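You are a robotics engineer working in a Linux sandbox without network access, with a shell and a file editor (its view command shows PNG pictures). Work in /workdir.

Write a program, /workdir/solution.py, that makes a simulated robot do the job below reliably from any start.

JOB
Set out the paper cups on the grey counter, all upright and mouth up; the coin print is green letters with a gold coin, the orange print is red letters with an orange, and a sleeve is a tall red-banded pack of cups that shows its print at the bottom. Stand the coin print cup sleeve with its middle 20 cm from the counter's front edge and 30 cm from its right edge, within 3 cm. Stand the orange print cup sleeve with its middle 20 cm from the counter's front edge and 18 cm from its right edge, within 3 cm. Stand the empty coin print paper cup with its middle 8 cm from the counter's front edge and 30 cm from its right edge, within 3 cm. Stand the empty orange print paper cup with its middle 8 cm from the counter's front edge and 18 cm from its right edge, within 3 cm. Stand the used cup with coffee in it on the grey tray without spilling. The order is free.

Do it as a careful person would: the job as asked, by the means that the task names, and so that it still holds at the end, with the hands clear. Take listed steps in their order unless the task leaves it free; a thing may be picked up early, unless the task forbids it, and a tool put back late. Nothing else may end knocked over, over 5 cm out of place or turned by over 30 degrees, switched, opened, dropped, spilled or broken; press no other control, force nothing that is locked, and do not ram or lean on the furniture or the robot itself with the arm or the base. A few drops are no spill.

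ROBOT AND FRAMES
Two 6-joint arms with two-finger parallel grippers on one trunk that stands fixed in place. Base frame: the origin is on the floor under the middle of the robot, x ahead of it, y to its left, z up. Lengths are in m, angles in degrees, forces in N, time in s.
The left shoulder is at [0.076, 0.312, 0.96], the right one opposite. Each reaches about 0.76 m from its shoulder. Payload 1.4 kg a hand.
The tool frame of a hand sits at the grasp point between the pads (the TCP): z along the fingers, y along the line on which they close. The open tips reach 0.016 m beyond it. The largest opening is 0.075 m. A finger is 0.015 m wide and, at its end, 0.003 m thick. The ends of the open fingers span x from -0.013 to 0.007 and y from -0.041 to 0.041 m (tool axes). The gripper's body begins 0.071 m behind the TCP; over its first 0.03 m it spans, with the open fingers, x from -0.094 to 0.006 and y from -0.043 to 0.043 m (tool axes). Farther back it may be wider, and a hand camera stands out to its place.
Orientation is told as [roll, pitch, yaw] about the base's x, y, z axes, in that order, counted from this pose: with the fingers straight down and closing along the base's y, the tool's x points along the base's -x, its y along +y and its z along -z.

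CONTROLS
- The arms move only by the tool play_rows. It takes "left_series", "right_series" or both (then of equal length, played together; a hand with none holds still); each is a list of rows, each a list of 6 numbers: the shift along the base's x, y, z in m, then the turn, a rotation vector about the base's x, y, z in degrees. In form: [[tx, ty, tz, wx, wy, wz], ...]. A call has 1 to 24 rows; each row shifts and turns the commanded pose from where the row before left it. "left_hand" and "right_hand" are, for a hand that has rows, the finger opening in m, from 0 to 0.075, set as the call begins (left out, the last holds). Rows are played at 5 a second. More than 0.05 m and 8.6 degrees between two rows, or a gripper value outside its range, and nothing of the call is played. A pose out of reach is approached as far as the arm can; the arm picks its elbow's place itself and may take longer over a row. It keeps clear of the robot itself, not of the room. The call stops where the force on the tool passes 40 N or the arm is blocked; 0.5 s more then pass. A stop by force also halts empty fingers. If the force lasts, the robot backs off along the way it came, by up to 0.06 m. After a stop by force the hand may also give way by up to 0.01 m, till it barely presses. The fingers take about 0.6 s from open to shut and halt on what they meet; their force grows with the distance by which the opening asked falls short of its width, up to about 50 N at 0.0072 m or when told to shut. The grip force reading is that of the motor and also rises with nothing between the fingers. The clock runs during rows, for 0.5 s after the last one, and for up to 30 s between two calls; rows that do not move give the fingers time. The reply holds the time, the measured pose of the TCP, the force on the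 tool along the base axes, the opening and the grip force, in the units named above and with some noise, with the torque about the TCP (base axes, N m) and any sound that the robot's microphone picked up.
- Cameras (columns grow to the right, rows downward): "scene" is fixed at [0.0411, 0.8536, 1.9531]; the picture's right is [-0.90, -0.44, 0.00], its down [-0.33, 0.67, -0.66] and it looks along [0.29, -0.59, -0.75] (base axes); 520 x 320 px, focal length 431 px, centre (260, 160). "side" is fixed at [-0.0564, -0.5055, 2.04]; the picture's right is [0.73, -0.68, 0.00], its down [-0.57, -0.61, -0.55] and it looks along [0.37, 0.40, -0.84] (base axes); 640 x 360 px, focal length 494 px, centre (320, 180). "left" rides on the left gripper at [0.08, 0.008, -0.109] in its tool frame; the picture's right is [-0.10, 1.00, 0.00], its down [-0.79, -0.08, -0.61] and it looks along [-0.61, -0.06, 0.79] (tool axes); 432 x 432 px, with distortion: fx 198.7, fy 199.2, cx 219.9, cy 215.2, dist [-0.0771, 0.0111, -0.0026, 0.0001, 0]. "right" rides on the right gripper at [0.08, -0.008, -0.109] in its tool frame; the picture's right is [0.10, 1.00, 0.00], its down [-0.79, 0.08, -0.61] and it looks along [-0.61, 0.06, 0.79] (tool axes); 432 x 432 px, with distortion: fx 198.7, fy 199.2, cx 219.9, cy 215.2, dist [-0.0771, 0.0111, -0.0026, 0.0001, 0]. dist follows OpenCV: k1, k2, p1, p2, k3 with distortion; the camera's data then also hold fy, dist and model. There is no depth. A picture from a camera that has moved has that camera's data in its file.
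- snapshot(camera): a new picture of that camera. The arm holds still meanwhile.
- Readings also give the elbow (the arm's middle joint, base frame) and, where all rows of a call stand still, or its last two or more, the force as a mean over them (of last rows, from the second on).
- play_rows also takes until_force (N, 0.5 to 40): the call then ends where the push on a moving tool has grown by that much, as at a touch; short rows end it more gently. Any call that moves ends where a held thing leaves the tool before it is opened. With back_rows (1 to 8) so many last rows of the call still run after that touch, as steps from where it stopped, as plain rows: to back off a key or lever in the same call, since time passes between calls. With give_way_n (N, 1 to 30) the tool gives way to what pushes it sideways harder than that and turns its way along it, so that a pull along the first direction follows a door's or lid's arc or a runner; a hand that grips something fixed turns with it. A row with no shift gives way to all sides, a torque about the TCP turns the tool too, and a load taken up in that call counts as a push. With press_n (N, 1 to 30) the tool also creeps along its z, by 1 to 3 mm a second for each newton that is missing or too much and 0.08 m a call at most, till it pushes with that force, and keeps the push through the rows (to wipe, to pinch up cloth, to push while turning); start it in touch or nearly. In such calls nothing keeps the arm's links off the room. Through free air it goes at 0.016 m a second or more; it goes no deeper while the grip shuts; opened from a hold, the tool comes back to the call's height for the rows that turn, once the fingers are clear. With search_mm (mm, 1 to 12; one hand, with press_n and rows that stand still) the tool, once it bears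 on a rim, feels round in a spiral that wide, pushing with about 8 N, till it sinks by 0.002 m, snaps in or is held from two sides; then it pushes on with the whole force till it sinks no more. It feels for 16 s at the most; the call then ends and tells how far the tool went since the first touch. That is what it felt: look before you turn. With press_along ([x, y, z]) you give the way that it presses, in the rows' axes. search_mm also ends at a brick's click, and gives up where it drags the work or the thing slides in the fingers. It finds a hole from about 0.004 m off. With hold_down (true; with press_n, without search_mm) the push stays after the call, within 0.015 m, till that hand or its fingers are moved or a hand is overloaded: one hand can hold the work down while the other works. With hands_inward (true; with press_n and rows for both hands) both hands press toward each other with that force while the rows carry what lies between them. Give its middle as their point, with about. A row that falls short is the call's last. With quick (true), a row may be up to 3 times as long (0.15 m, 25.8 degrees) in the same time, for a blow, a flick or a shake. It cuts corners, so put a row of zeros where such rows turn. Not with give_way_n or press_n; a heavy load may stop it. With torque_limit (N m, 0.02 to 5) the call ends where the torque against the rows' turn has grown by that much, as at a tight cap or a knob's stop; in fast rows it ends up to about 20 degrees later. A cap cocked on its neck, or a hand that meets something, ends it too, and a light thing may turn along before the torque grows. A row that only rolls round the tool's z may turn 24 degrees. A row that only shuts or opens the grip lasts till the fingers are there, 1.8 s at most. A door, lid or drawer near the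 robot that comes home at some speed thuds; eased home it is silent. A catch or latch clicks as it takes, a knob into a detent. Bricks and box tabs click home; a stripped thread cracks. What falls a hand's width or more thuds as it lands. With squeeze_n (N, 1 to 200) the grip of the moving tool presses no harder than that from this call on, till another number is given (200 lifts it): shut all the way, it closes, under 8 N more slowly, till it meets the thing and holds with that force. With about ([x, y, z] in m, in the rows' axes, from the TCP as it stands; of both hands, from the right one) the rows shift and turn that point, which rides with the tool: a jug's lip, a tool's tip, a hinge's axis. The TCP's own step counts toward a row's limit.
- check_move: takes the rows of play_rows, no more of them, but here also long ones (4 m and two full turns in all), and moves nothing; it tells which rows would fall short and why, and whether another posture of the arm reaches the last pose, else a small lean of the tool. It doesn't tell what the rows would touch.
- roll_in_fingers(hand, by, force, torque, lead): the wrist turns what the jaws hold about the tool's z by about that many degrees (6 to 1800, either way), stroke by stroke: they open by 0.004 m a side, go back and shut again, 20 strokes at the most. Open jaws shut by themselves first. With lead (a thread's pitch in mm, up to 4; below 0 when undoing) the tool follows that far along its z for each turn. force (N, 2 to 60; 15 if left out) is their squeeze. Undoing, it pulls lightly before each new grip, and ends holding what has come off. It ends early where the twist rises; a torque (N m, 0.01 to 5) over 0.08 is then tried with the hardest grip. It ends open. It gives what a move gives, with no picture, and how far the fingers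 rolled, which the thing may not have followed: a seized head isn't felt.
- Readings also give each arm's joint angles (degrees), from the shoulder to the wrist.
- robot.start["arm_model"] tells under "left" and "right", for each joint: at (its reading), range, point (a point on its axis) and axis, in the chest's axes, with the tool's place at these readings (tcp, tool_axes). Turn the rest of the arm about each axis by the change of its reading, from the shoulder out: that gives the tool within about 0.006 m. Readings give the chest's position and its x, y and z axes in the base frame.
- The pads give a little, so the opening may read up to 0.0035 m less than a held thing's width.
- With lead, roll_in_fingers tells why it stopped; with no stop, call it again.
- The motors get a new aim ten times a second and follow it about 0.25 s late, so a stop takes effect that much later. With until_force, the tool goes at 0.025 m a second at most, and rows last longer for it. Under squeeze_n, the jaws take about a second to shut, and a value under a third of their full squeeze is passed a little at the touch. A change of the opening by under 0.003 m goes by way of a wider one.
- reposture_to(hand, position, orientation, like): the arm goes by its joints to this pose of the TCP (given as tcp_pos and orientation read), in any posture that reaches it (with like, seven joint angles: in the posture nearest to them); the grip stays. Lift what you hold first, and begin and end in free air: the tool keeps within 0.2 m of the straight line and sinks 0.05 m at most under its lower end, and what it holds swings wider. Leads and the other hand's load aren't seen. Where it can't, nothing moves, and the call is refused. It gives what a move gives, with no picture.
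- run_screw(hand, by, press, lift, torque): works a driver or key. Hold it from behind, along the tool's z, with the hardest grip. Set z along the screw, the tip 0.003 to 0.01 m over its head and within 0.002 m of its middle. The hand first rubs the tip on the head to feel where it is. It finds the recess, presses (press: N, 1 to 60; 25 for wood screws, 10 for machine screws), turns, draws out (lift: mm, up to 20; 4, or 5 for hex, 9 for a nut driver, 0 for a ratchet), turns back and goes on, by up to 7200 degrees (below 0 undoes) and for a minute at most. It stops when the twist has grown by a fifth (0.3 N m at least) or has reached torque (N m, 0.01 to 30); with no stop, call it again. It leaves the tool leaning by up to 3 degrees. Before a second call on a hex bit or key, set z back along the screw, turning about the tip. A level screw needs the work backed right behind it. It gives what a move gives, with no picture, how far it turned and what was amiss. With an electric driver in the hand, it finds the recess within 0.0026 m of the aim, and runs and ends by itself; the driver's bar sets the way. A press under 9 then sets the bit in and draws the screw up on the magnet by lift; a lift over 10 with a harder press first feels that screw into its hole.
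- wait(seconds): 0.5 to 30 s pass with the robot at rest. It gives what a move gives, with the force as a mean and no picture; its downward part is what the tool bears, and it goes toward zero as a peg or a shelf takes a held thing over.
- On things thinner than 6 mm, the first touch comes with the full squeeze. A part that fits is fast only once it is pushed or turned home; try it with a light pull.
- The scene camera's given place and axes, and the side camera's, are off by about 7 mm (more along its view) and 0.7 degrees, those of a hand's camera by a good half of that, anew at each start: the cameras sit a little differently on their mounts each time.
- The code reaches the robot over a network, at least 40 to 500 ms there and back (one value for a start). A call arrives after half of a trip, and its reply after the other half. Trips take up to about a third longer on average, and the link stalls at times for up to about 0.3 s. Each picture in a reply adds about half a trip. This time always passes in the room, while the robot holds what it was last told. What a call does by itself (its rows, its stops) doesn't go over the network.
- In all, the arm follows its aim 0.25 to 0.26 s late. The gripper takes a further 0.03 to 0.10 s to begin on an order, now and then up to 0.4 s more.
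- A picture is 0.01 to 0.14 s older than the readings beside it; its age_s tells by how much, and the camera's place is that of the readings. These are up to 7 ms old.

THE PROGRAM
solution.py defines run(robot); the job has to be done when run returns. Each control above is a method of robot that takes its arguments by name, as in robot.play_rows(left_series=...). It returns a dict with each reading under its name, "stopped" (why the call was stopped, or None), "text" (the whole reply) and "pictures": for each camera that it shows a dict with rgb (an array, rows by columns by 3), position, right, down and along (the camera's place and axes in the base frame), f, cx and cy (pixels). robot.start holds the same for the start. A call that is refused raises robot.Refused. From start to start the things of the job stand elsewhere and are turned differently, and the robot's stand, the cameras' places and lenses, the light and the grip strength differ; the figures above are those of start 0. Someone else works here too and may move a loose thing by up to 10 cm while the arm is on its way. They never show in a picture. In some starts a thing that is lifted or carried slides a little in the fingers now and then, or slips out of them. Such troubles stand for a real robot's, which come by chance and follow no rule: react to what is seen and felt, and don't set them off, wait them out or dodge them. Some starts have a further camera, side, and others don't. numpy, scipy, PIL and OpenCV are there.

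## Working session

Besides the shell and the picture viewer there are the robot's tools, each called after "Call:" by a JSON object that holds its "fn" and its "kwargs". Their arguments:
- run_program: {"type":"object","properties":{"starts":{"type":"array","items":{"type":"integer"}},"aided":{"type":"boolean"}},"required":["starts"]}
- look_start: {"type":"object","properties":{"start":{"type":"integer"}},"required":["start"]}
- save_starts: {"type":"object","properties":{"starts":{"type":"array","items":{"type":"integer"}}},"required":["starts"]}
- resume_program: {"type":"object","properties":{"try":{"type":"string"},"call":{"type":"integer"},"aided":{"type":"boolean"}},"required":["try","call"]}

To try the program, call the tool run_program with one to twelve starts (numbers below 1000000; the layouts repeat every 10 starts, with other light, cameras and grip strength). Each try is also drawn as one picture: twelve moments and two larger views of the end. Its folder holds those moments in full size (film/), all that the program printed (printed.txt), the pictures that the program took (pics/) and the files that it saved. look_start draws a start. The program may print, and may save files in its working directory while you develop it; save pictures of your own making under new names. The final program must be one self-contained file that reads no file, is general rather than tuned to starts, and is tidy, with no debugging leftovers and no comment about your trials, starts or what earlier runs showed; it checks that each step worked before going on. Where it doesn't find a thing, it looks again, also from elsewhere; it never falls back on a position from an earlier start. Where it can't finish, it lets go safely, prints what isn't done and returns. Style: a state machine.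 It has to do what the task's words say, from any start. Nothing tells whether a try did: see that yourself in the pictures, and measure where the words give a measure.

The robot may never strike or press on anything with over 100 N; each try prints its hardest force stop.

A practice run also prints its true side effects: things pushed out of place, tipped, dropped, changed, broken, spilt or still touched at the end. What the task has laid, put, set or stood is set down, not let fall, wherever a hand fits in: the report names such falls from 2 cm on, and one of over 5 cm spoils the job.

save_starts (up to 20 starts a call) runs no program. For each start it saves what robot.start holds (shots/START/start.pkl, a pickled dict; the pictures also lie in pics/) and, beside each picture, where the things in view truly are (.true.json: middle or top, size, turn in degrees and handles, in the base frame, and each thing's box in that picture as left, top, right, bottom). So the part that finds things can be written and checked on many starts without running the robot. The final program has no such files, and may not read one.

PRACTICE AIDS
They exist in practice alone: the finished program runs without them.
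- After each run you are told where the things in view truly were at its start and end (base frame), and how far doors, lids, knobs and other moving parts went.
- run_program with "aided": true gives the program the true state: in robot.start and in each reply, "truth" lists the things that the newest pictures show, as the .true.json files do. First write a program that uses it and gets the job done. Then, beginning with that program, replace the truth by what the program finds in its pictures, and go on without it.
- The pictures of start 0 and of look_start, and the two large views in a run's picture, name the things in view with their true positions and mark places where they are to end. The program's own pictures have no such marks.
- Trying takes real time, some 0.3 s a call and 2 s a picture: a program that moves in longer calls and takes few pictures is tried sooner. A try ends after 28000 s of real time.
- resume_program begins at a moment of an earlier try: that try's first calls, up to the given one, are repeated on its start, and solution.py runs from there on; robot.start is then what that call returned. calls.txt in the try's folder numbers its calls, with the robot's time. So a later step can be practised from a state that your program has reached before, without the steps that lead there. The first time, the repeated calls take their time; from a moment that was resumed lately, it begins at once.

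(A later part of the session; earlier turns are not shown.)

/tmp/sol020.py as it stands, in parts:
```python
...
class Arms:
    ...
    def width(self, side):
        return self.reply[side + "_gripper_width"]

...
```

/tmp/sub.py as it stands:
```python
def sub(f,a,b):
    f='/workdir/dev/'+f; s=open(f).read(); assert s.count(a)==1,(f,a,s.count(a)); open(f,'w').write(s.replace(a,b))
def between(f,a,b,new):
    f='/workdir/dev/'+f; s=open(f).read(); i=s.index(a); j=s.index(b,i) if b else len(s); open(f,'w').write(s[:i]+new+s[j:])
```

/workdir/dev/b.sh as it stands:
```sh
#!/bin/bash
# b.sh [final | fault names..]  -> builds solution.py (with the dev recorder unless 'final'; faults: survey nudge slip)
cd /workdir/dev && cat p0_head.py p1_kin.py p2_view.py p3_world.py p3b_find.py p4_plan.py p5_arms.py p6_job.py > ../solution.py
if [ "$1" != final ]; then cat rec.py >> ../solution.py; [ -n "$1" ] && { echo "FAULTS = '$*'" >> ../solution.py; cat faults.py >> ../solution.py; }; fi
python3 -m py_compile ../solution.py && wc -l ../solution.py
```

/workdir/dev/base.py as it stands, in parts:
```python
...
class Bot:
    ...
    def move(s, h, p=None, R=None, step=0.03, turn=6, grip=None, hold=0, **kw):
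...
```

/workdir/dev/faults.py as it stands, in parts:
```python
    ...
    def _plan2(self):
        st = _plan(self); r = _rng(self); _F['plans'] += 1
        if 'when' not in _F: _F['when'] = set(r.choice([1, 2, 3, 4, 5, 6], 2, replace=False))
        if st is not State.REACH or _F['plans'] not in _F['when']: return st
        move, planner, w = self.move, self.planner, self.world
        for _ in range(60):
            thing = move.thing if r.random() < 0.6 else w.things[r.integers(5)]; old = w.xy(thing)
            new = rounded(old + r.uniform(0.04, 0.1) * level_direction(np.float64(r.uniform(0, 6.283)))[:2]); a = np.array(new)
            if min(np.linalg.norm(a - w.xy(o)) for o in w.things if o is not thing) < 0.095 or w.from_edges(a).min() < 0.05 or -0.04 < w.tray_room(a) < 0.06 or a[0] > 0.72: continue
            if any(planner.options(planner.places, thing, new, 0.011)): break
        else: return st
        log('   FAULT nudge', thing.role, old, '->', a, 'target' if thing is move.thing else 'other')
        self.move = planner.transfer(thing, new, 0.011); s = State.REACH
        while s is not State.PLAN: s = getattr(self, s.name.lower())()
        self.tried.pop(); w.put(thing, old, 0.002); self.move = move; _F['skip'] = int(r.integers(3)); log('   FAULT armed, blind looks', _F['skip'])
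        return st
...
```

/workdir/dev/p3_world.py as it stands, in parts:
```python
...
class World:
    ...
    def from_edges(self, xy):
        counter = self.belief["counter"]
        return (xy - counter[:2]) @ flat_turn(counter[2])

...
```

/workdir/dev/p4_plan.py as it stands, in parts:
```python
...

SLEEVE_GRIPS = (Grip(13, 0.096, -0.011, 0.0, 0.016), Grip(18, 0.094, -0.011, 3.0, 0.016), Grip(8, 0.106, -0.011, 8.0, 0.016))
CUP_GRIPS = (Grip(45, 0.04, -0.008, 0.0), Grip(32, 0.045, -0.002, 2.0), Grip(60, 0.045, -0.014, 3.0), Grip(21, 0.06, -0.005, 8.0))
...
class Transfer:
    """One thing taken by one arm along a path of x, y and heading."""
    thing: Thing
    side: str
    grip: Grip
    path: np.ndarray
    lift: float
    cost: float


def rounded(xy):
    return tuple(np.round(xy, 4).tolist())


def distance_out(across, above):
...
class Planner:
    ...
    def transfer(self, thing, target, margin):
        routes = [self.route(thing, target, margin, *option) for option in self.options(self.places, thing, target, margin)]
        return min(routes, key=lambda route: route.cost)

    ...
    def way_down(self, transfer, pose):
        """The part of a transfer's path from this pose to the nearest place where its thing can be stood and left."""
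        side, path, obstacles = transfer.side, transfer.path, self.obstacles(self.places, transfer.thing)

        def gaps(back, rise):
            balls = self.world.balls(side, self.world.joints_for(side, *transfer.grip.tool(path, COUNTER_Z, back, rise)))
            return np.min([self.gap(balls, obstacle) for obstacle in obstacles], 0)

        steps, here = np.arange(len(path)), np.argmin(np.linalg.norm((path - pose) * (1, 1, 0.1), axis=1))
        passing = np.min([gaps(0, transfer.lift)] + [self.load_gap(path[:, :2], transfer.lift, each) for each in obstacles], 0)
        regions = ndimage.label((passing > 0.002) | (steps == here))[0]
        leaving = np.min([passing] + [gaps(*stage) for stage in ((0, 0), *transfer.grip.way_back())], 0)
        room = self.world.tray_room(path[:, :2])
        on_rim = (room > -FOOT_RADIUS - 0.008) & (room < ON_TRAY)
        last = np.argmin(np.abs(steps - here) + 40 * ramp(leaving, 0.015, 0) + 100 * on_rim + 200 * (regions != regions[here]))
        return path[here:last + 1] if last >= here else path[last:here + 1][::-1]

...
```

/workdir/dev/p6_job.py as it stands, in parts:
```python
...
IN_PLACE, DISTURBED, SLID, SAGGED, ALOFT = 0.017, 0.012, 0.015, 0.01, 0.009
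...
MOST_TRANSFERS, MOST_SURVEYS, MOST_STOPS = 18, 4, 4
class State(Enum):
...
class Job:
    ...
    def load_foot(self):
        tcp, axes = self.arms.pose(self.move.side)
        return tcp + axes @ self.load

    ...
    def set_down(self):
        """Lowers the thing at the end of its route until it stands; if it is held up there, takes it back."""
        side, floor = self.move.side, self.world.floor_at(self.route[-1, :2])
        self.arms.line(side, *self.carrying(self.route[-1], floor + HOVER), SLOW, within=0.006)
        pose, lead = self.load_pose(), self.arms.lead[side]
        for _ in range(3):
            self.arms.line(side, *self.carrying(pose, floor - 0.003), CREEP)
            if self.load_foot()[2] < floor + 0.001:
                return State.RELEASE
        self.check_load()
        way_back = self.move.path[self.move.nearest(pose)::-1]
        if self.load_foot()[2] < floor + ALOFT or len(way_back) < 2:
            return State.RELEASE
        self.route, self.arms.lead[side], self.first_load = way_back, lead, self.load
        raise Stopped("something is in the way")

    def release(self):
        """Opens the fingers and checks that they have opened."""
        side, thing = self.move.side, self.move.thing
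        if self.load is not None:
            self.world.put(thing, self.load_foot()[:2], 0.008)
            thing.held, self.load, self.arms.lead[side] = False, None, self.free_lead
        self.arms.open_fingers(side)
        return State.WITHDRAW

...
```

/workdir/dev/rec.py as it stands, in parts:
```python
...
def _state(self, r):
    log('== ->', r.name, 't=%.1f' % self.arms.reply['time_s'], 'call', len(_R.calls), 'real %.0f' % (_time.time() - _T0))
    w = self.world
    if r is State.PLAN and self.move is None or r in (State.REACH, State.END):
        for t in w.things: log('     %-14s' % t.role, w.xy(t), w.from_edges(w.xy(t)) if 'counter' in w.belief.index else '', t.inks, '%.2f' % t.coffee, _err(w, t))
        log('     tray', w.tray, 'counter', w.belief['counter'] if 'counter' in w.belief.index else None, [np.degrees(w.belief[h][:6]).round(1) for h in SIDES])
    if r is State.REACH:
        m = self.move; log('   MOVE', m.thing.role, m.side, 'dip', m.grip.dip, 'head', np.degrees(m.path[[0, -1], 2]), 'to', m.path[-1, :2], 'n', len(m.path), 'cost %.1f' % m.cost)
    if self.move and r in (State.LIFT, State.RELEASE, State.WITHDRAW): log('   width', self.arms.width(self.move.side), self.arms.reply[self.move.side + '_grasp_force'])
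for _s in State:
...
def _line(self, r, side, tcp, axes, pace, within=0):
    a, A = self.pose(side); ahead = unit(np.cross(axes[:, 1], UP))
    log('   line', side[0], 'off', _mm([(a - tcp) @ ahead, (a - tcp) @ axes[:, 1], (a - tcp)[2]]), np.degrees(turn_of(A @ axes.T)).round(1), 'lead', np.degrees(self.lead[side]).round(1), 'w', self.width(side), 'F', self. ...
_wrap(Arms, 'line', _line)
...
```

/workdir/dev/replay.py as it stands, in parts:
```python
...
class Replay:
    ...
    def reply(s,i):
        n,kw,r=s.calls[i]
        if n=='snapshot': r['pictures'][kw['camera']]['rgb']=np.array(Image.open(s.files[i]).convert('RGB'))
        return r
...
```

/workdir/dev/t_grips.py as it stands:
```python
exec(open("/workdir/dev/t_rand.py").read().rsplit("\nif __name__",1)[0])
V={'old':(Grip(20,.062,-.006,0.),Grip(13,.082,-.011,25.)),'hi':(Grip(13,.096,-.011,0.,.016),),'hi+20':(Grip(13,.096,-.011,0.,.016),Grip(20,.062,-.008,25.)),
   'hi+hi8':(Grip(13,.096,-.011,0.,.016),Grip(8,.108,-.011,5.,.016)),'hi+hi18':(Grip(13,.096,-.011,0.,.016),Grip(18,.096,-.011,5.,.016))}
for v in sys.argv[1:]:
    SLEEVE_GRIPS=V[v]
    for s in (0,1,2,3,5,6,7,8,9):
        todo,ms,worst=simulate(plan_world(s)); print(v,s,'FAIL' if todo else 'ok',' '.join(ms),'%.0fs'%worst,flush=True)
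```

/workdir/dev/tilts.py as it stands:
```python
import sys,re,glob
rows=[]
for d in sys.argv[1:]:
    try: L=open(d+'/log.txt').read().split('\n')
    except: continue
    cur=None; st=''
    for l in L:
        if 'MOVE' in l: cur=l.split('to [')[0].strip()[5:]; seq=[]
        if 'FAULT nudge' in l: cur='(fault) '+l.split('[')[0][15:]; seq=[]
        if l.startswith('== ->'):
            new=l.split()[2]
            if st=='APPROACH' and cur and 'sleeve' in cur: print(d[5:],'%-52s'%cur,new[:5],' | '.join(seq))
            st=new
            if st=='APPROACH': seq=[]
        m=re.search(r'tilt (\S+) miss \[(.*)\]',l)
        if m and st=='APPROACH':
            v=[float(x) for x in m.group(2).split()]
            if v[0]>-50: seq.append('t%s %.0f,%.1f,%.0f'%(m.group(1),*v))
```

```bash
cd /workdir/dev; python3 - <<'E'
from sub import *
f='p4_plan.py'
sub(f,'''    lift: float
    cost: float

''','''    lift: float
    cost: float

    def nearest(self, pose):
        """Index of the path's step that is nearest to this x, y and heading."""
        return np.argmin(np.linalg.norm((self.path - pose) * (1, 1, 0.1), axis=1))

''')
sub(f,'''np.arange(len(path)), np.argmin(np.linalg.norm((path - pose) * (1, 1, 0.1), axis=1))''','''np.arange(len(path)), transfer.nearest(pose)''')
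f='p6_job.py'
between(f,'''        way_back = self.move.path[''','''    def release(self):''','''        if self.load_foot()[2] < floor + ALOFT or self.stops > MOST_STOPS:
            return State.RELEASE
        self.route = np.vstack([pose, self.move.path[self.move.nearest(pose)::-1]])
        self.arms.lead[side], self.first_load, self.stops = lead, self.load, self.stops + 1
        return State.LIFT

''')
sub('rec.py','''if self.move and r in (State.LIFT, State.RELEASE, State.WITHDRAW)''','''if self.move and r in (State.ALIGN, State.LIFT, State.RELEASE, State.WITHDRAW, State.RETREAT)''')
sub('rec.py','''self.width(side), 'F', self''','''self.width(side), self.reply[side + '_grasp_force'], 'F', self''')
sub('tilts.py',"if st=='APPROACH' and cur","if st=='ALIGN' and cur")
sub('tilts.py',"if m and st=='APPROACH':","if m and st in ('APPROACH','ALIGN'):")
sub('faults.py','or a[0] > 0.72: continue','or w.from_edges(a)[0] > 0.36 or (w.from_edges(a)[0] > 0.26 and w.from_edges(a)[1] < 0.3): continue')
E
sed -i "s/^V={/V={'now':SLEEVE_GRIPS,/" t_grips.py; python3 t_grips.py now; cd ..; dev/b.sh
```

```text
now 0 ok ucL45:23 ocR32:23 csR13:23 osR8:30 ccL45:30 2s
now 1 ok ocR45:18 csR13:18 osR8:23 ccL45:23 ucL45:23 3s
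now 2 ok ocR32:14 osR18:14 ccL45:14 ucL45:14 csL8:14 3s
now 3 ok ocR32:18 ccL45:23 ucL45:23 csR13:23 osR8:23 3s
now 5 ok ocR21:14 csR13:14 osR18:14 ccL32:14 ucL45:14 2s
now 6 ok ocL21:14 csL13:14 osR13:23 ccL45:23 ucL45:30 2s
now 7 ok ocR32:14 csR13:14 osR18:14 ccL45:14 ucL45:14 2s
now 8 ok ocR45:11 osR13:11 ccL45:11 ucL45:11 csL8:11 2s
now 9 ok ocR32:23 ccL45:23 ucL45:23 csR8:23 osR8:23 2s
1724 ../solution.py
```

```bash
cd /workdir; sed -i 's/Grip(8, 0.106/Grip(8, 0.108/' dev/p4_plan.py; dev/b.sh
```

```text
1724 ../solution.py
```

Call:
{"fn": "run_program", "kwargs": {"starts": [52,58,55,60,63,59,57,61], "aided": true}}

```text
start 52: the program ran to its end; ended at 324 s after 237 calls; force stops 0; side effects: none; picture: runs/026_start52/film.png
truly, at the start (base frame, m): orange print paper cup middle [0.569, -0.037, 0.939], turned -158.0 degrees; tray top [0.631, 0.211, 0.904], turned -6.0 degrees; orange print paper cup middle [0.673, -0.208, 0.939], turned 176.0 degrees; service counter top [0.48, 0.34, 0.9], turned -90.0 degrees; coin print paper cup middle [0.465, -0.02, 0.939], turned -90.0 degrees; coin print cup sleeve middle [0.697, -0.074, 1.002], turned 39.0 degrees; orange print cup sleeve middle [0.647, -0.319, 1.005], turned -105.0 degrees; sorting tray middle [0.631, 0.211, 0.911], turned -6.0 degrees; microfibre cloth middle [0.51, 0.569, 0.903], its own corners [[0.345, 0.739, 0.903], [0.343, 0.415, 0.904], [0.666, 0.407, 0.903], [0.668, 0.729, 0.905]], 100% lying open; left stock cupboard door middle [0.394, 0.264, 0.51], turned to 0.0 degrees (shut 0.0, open 108.0); right stock cupboard door middle [0.394, -0.184, 0.51], turned to 0.0 degrees (shut 0.0, open 108.0)
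truly, at the end (base frame, m): orange print paper cup middle [0.535, 0.184, 0.943], turned -134.0 degrees; tray top [0.631, 0.211, 0.904], turned -6.0 degrees; orange print paper cup middle [0.435, -0.249, 0.939], turned -138.0 degrees; service counter top [0.48, 0.34, 0.9], turned -90.0 degrees; coin print paper cup middle [0.43, -0.128, 0.939], turned -90.0 degrees; coin print cup sleeve middle [0.551, -0.13, 1.002], turned 20.0 degrees; orange print cup sleeve middle [0.55, -0.245, 1.005], turned -96.0 degrees; microfibre cloth middle [0.51, 0.569, 0.903], its own corners [[0.345, 0.739, 0.903], [0.343, 0.415, 0.904], [0.666, 0.407, 0.903], [0.668, 0.729, 0.905]], 100% lying open
truly, parts that move: left stock cupboard door turns from 0 (shut) to 108 (open) degrees: 0 at the start, 0 to 0 on the way, 0 at the end; right stock cupboard door turns from 0 (shut) to 108 (open) degrees: 0 at the start, 0 to 0 on the way, 0 at the end; light switch rocker turns from -7 (shut) to 7 (open) degrees: 7 at the start, 7 to 7 on the way, 7 at the end
All five things stand in their places.

start 58: the program ran to its end; ended at 322 s after 271 calls; force stops 0; side effects: none; picture: runs/026_start58/film.png
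truly, at the start (base frame, m): orange print paper cup middle [0.551, -0.011, 0.939], turned 81.0 degrees; tray top [0.523, 0.257, 0.904], turned 3.0 degrees; orange print paper cup middle [0.635, -0.159, 0.939], turned 59.0 degrees; service counter top [0.48, 0.39, 0.9], turned -90.0 degrees; coin print paper cup middle [0.448, -0.01, 0.939], turned 101.0 degrees; coin print cup sleeve middle [0.675, -0.031, 1.002], turned 48.0 degrees; orange print cup sleeve middle [0.607, -0.303, 1.005], turned -96.0 degrees; microfibre cloth middle [0.51, 0.619, 0.903], its own corners [[0.345, 0.789, 0.903], [0.343, 0.465, 0.904], [0.666, 0.457, 0.903], [0.668, 0.779, 0.905]], 100% lying open; sorting tray middle [0.523, 0.257, 0.911], turned 3.0 degrees; right stock cupboard door middle [0.394, -0.134, 0.51], turned to 0.0 degrees (shut 0.0, open 108.0); ink pad middle [0.76, -0.301, 0.908], turned -90.0 degrees
truly, at the end (base frame, m): orange print paper cup middle [0.526, 0.211, 0.943], turned 73.0 degrees; tray top [0.523, 0.257, 0.904], turned 3.0 degrees; orange print paper cup middle [0.433, -0.198, 0.939], turned 90.0 degrees; service counter top [0.48, 0.39, 0.9], turned -90.0 degrees; coin print paper cup middle [0.433, -0.078, 0.939], turned 101.0 degrees; coin print cup sleeve middle [0.545, -0.082, 1.002], turned 16.0 degrees; orange print cup sleeve middle [0.548, -0.198, 1.005], turned -77.0 degrees; sorting tray middle [0.523, 0.257, 0.911], turned 3.0 degrees
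truly, parts that move: right stock cupboard door turns from 0 (shut) to 108 (open) degrees: 0 at the start, 0 to 0 on the way, 0 at the end; light switch rocker turns from -7 (shut) to 7 (open) degrees: 7 at the start, 7 to 7 on the way, 7 at the end
All five things stand in their places.

start 55: the program ran to its end; ended at 338 s after 274 calls; force stops 0; side effects: none; picture: runs/026_start55/film.png
truly, at the start (base frame, m): orange print paper cup middle [0.596, -0.02, 0.939], turned -90.0 degrees; tray top [0.656, 0.21, 0.904], turned 0.0 degrees; orange print paper cup middle [0.669, -0.197, 0.939], turned 119.0 degrees; service counter top [0.43, 0.34, 0.9], turned -90.0 degrees; coin print paper cup middle [0.486, -0.024, 0.939], turned -165.0 degrees; coin print cup sleeve middle [0.709, -0.06, 1.002], turned 17.0 degrees; orange print cup sleeve middle [0.65, -0.303, 1.005], turned 1.0 degrees; microfibre cloth middle [0.46, 0.569, 0.903], its own corners [[0.295, 0.739, 0.903], [0.293, 0.415, 0.904], [0.616, 0.407, 0.903], [0.618, 0.729, 0.905]], 100% lying open
truly, at the end (base frame, m): orange print paper cup middle [0.61, 0.174, 0.943], turned -143.0 degrees; tray top [0.656, 0.21, 0.904], turned 0.0 degrees; orange print paper cup middle [0.38, -0.248, 0.939], turned 164.0 degrees; service counter top [0.43, 0.34, 0.9], turned -90.0 degrees; coin print paper cup middle [0.379, -0.129, 0.939], turned -166.0 degrees; coin print cup sleeve middle [0.502, -0.125, 1.002], turned 66.0 degrees; orange print cup sleeve middle [0.502, -0.246, 1.005], turned 12.0 degrees; microfibre cloth middle [0.46, 0.569, 0.903], its own corners [[0.295, 0.739, 0.903], [0.293, 0.415, 0.904], [0.616, 0.407, 0.903], [0.618, 0.729, 0.905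]], 100% lying open
truly, parts that move: right stock cupboard door turns from 0 (shut) to 108 (open) degrees: 0 at the start, 0 to 0 on the way, 0 at the end; light switch rocker turns from -7 (shut) to 7 (open) degrees: 7 at the start, 7 to 7 on the way, 7 at the end
All five things stand in their places.

start 60: the program ran to its end; ended at 260 s after 230 calls; force stops 0; side effects: none; picture: runs/026_start60/film.png
truly, at the start (base frame, m): orange print paper cup middle [0.53, 0.036, 0.939], turned -141.0 degrees; tray top [0.544, 0.326, 0.904], turned 177.0 degrees; orange print paper cup middle [0.63, -0.131, 0.939], turned 176.0 degrees; service counter top [0.48, 0.44, 0.9], turned -90.0 degrees; coin print paper cup middle [0.394, 0.054, 0.939], turned 0.0 degrees; coin print cup sleeve middle [0.658, -0.005, 1.002], turned -82.0 degrees; orange print cup sleeve middle [0.597, -0.25, 1.005], turned -107.0 degrees; sorting tray middle [0.544, 0.326, 0.911], turned 177.0 degrees; microfibre cloth middle [0.51, 0.669, 0.903], its own corners [[0.345, 0.839, 0.903], [0.343, 0.515, 0.904], [0.666, 0.507, 0.903], [0.668, 0.829, 0.905]], 100% lying open; right stock cupboard door middle [0.394, -0.084, 0.51], turned to 0.0 degrees (shut 0.0, open 108.0); ink pad middle [0.76, -0.254, 0.908], turned -90.0 degrees
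truly, at the end (base frame, m): orange print paper cup middle [0.548, 0.283, 0.943], turned -117.0 degrees; tray top [0.544, 0.326, 0.904], turned 177.0 degrees; orange print paper cup middle [0.429, -0.151, 0.939], turned 168.0 degrees; service counter top [0.48, 0.44, 0.9], turned -90.0 degrees; coin print paper cup middle [0.431, -0.032, 0.939], turned 1.0 degrees; coin print cup sleeve middle [0.549, -0.029, 1.002], turned -43.0 degrees; orange print cup sleeve middle [0.547, -0.152, 1.005], turned -93.0 degrees; sorting tray middle [0.544, 0.326, 0.911], turned 177.0 degrees
truly, parts that move: right stock cupboard door turns from 0 (shut) to 108 (open) degrees: 0 at the start, 0 to 0 on the way, 0 at the end; light switch rocker turns from -7 (shut) to 7 (open) degrees: 7 at the start, 7 to 7 on the way, 7 at the end
All five things stand in their places.

start 63: the program ran to its end; ended at 351 s after 271 calls; force stops 0; side effects: none; picture: runs/026_start63/film.png
truly, at the start (base frame, m): orange print paper cup middle [0.561, 0.013, 0.939], turned -156.0 degrees; tray top [0.677, 0.27, 0.904], turned -176.0 degrees; orange print paper cup middle [0.673, -0.105, 0.939], turned 96.0 degrees; service counter top [0.48, 0.39, 0.9], turned -90.0 degrees; coin print paper cup middle [0.448, 0.008, 0.939], turned 82.0 degrees; coin print cup sleeve middle [0.699, -0.01, 1.002], turned -90.0 degrees; orange print cup sleeve middle [0.647, -0.248, 1.005], turned -105.0 degrees; sorting tray middle [0.677, 0.27, 0.911], turned -176.0 degrees; microfibre cloth middle [0.51, 0.619, 0.903], its own corners [[0.345, 0.789, 0.903], [0.343, 0.465, 0.904], [0.666, 0.457, 0.903], [0.668, 0.779, 0.905]], 100% lying open; left stock cupboard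 door middle [0.394, 0.314, 0.51], turned to 0.0 degrees (shut 0.0, open 108.0); right stock cupboard door middle [0.394, -0.134, 0.51], turned to 0.0 degrees (shut 0.0, open 108.0)
truly, at the end (base frame, m): orange print paper cup middle [0.592, 0.215, 0.943], turned -120.0 degrees; tray top [0.677, 0.27, 0.904], turned -176.0 degrees; orange print paper cup middle [0.432, -0.197, 0.939], turned 125.0 degrees; service counter top [0.48, 0.39, 0.9], turned -90.0 degrees; coin print paper cup middle [0.433, -0.081, 0.939], turned 83.0 degrees; coin print cup sleeve middle [0.551, -0.074, 1.002], turned -52.0 degrees; orange print cup sleeve middle [0.552, -0.201, 1.005], turned -92.0 degrees
truly, parts that move: left stock cupboard door turns from 0 (shut) to 108 (open) degrees: 0 at the start, 0 to 0 on the way, 0 at the end; right stock cupboard door turns from 0 (shut) to 108 (open) degrees: 0 at the start, 0 to 0 on the way, 0 at the end; light switch rocker turns from -7 (shut) to 7 (open) degrees: 7 at the start, 7 to 7 on the way, 7 at the end
All five things stand in their places.

start 59: the program ran to its end; ended at 305 s after 236 calls; force stops 0; side effects: none; picture: runs/026_start59/film.png
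truly, at the start (base frame, m): orange print paper cup middle [0.586, 0.02, 0.939], turned -140.0 degrees; tray top [0.568, 0.264, 0.904], turned -175.0 degrees; orange print paper cup middle [0.66, -0.11, 0.939], turned 108.0 degrees; service counter top [0.48, 0.39, 0.9], turned -90.0 degrees; coin print paper cup middle [0.435, 0.01, 0.939], turned 142.0 degrees; coin print cup sleeve middle [0.703, -0.01, 1.002], turned -90.0 degrees; orange print cup sleeve middle [0.635, -0.26, 1.005], turned 171.0 degrees; microfibre cloth middle [0.51, 0.619, 0.903], its own corners [[0.345, 0.789, 0.903], [0.343, 0.465, 0.904], [0.666, 0.457, 0.903], [0.668, 0.779, 0.905]], 100% lying open; sorting tray middle [0.568, 0.264, 0.911], turned -175.0 degrees; right stock cupboard door middle [0.394, -0.134, 0.51], turned to 0.0 degrees (shut 0.0, open 108.0)
truly, at the end (base frame, m): orange print paper cup middle [0.525, 0.206, 0.943], turned -178.0 degrees; tray top [0.568, 0.264, 0.904], turned -175.0 degrees; orange print paper cup middle [0.427, -0.198, 0.939], turned 128.0 degrees; service counter top [0.48, 0.39, 0.9], turned -90.0 degrees; coin print paper cup middle [0.43, -0.081, 0.939], turned 142.0 degrees; coin print cup sleeve middle [0.552, -0.081, 1.002], turned -42.0 degrees; orange print cup sleeve middle [0.55, -0.195, 1.005], turned -170.0 degrees; sorting tray middle [0.568, 0.264, 0.911], turned -175.0 degrees
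truly, parts that move: right stock cupboard door turns from 0 (shut) to 108 (open) degrees: 0 at the start, 0 to 0 on the way, 0 at the end; light switch rocker turns from -7 (shut) to 7 (open) degrees: 7 at the start, 7 to 7 on the way, 7 at the end
All five things stand in their places.

start 57: the program ran to its end; ended at 314 s after 241 calls; force stops 0; side effects: none; picture: runs/026_start57/film.png
truly, at the start (base frame, m): orange print paper cup middle [0.604, -0.02, 0.939], turned -90.0 degrees; tray top [0.61, 0.221, 0.904], turned 180.0 degrees; orange print paper cup middle [0.686, -0.166, 0.939], turned -103.0 degrees; service counter top [0.43, 0.34, 0.9], turned -90.0 degrees; coin print paper cup middle [0.452, -0.018, 0.939], turned 77.0 degrees; coin print cup sleeve middle [0.705, -0.063, 1.002], turned 15.0 degrees; orange print cup sleeve middle [0.658, -0.3, 1.005], turned -148.0 degrees; microfibre cloth middle [0.46, 0.569, 0.903], its own corners [[0.295, 0.739, 0.903], [0.293, 0.415, 0.904], [0.616, 0.407, 0.903], [0.618, 0.729, 0.905]], 100% lying open
truly, at the end (base frame, m): orange print paper cup middle [0.518, 0.17, 0.943], turned -124.0 degrees; tray top [0.61, 0.221, 0.904], turned 180.0 degrees; orange print paper cup middle [0.378, -0.248, 0.939], turned -84.0 degrees; service counter top [0.43, 0.34, 0.9], turned -90.0 degrees; coin print paper cup middle [0.379, -0.129, 0.939], turned 79.0 degrees; coin print cup sleeve middle [0.499, -0.125, 1.002], turned 74.0 degrees; orange print cup sleeve middle [0.498, -0.246, 1.005], turned -132.0 degrees; microfibre cloth middle [0.46, 0.569, 0.903], its own corners [[0.295, 0.739, 0.903], [0.293, 0.415, 0.904], [0.616, 0.407, 0.903], [0.618, 0.729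, 0.905]], 100% lying open; sorting tray middle [0.61, 0.221, 0.911], turned 180.0 degrees
truly, parts that move: right stock cupboard door turns from 0 (shut) to 108 (open) degrees: 0 at the start, 0 to 0 on the way, 0 at the end; light switch rocker turns from -7 (shut) to 7 (open) degrees: 7 at the start, 7 to 7 on the way, 7 at the end
All five things stand in their places.

start 61: the program ran to its end; ended at 327 s after 224 calls; force stops 0; side effects: none; picture: runs/026_start61/film.png
truly, at the start (base frame, m): orange print paper cup middle [0.512, 0.03, 0.939], turned -90.0 degrees; tray top [0.689, 0.255, 0.904], turned -4.0 degrees; orange print paper cup middle [0.583, -0.111, 0.939], turned -131.0 degrees; service counter top [0.48, 0.39, 0.9], turned -90.0 degrees; coin print paper cup middle [0.397, 0.037, 0.939], turned 163.0 degrees; coin print cup sleeve middle [0.631, 0.013, 1.002], turned -154.0 degrees; orange print cup sleeve middle [0.579, -0.27, 1.005], turned -43.0 degrees; microfibre cloth middle [0.51, 0.619, 0.903], its own corners [[0.345, 0.789, 0.903], [0.343, 0.465, 0.904], [0.666, 0.457, 0.903], [0.668, 0.779, 0.905]], 100% lying open; sorting tray middle [0.689, 0.255, 0.911], turned -4.0 degrees; left stock cupboard door middle [0.394, 0.314, 0.51], turned to 0.0 degrees (shut 0.0, open 108.0); ink pad middle [0.732, -0.27, 0.908], turned -90.0 degrees; right stock cupboard door middle [0.394, -0.134, 0.51], turned to 0.0 degrees (shut 0.0, open 108.0)
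truly, at the end (base frame, m): orange print paper cup middle [0.595, 0.221, 0.943], turned -76.0 degrees; tray top [0.689, 0.255, 0.904], turned -4.0 degrees; orange print paper cup middle [0.433, -0.2, 0.939], turned -124.0 degrees; service counter top [0.48, 0.39, 0.9], turned -90.0 degrees; coin print paper cup middle [0.429, -0.077, 0.939], turned 162.0 degrees; coin print cup sleeve middle [0.548, -0.081, 1.002], turned 148.0 degrees; orange print cup sleeve middle [0.55, -0.197, 1.005], turned -26.0 degrees
truly, parts that move: left stock cupboard door turns from 0 (shut) to 108 (open) degrees: 0 at the start, 0 to 0 on the way, 0 at the end; right stock cupboard door turns from 0 (shut) to 108 (open) degrees: 0 at the start, 0 to 0 on the way, 0 at the end
All five things stand in their places.
```

```bash
cd /workdir && cat dev/b.sh && ls runs | tail -20 && wc -l dev/p*.py
```

```text
#!/bin/bash
# b.sh [final | fault names..]  -> builds solution.py (with the dev recorder unless 'final'; faults: survey nudge slip)
cd /workdir/dev && cat p0_head.py p1_kin.py p2_view.py p3_world.py p3b_find.py p4_plan.py p5_arms.py p6_job.py > ../solution.py
if [ "$1" != final ]; then cat rec.py >> ../solution.py; [ -n "$1" ] && { echo "FAULTS = '$*'" >> ../solution.py; cat faults.py >> ../solution.py; }; fi
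python3 -m py_compile ../solution.py && wc -l ../solution.py
020_start46
020_start47
021_start42
021_start45
021_start48
021_start50
021_start51
021_start53
022_start48
023_start48
024_start48
025_start48
026_start52
026_start55
026_start57
026_start58
026_start59
026_start60
026_start61
026_start63
   32 dev/p0_head.py
   89 dev/p1_kin.py
  229 dev/p2_view.py
  394 dev/p3_world.py
  201 dev/p3b_find.py
  297 dev/p4_plan.py
  100 dev/p5_arms.py
  310 dev/p6_job.py
    4 dev/pic.py
 1656 total
```

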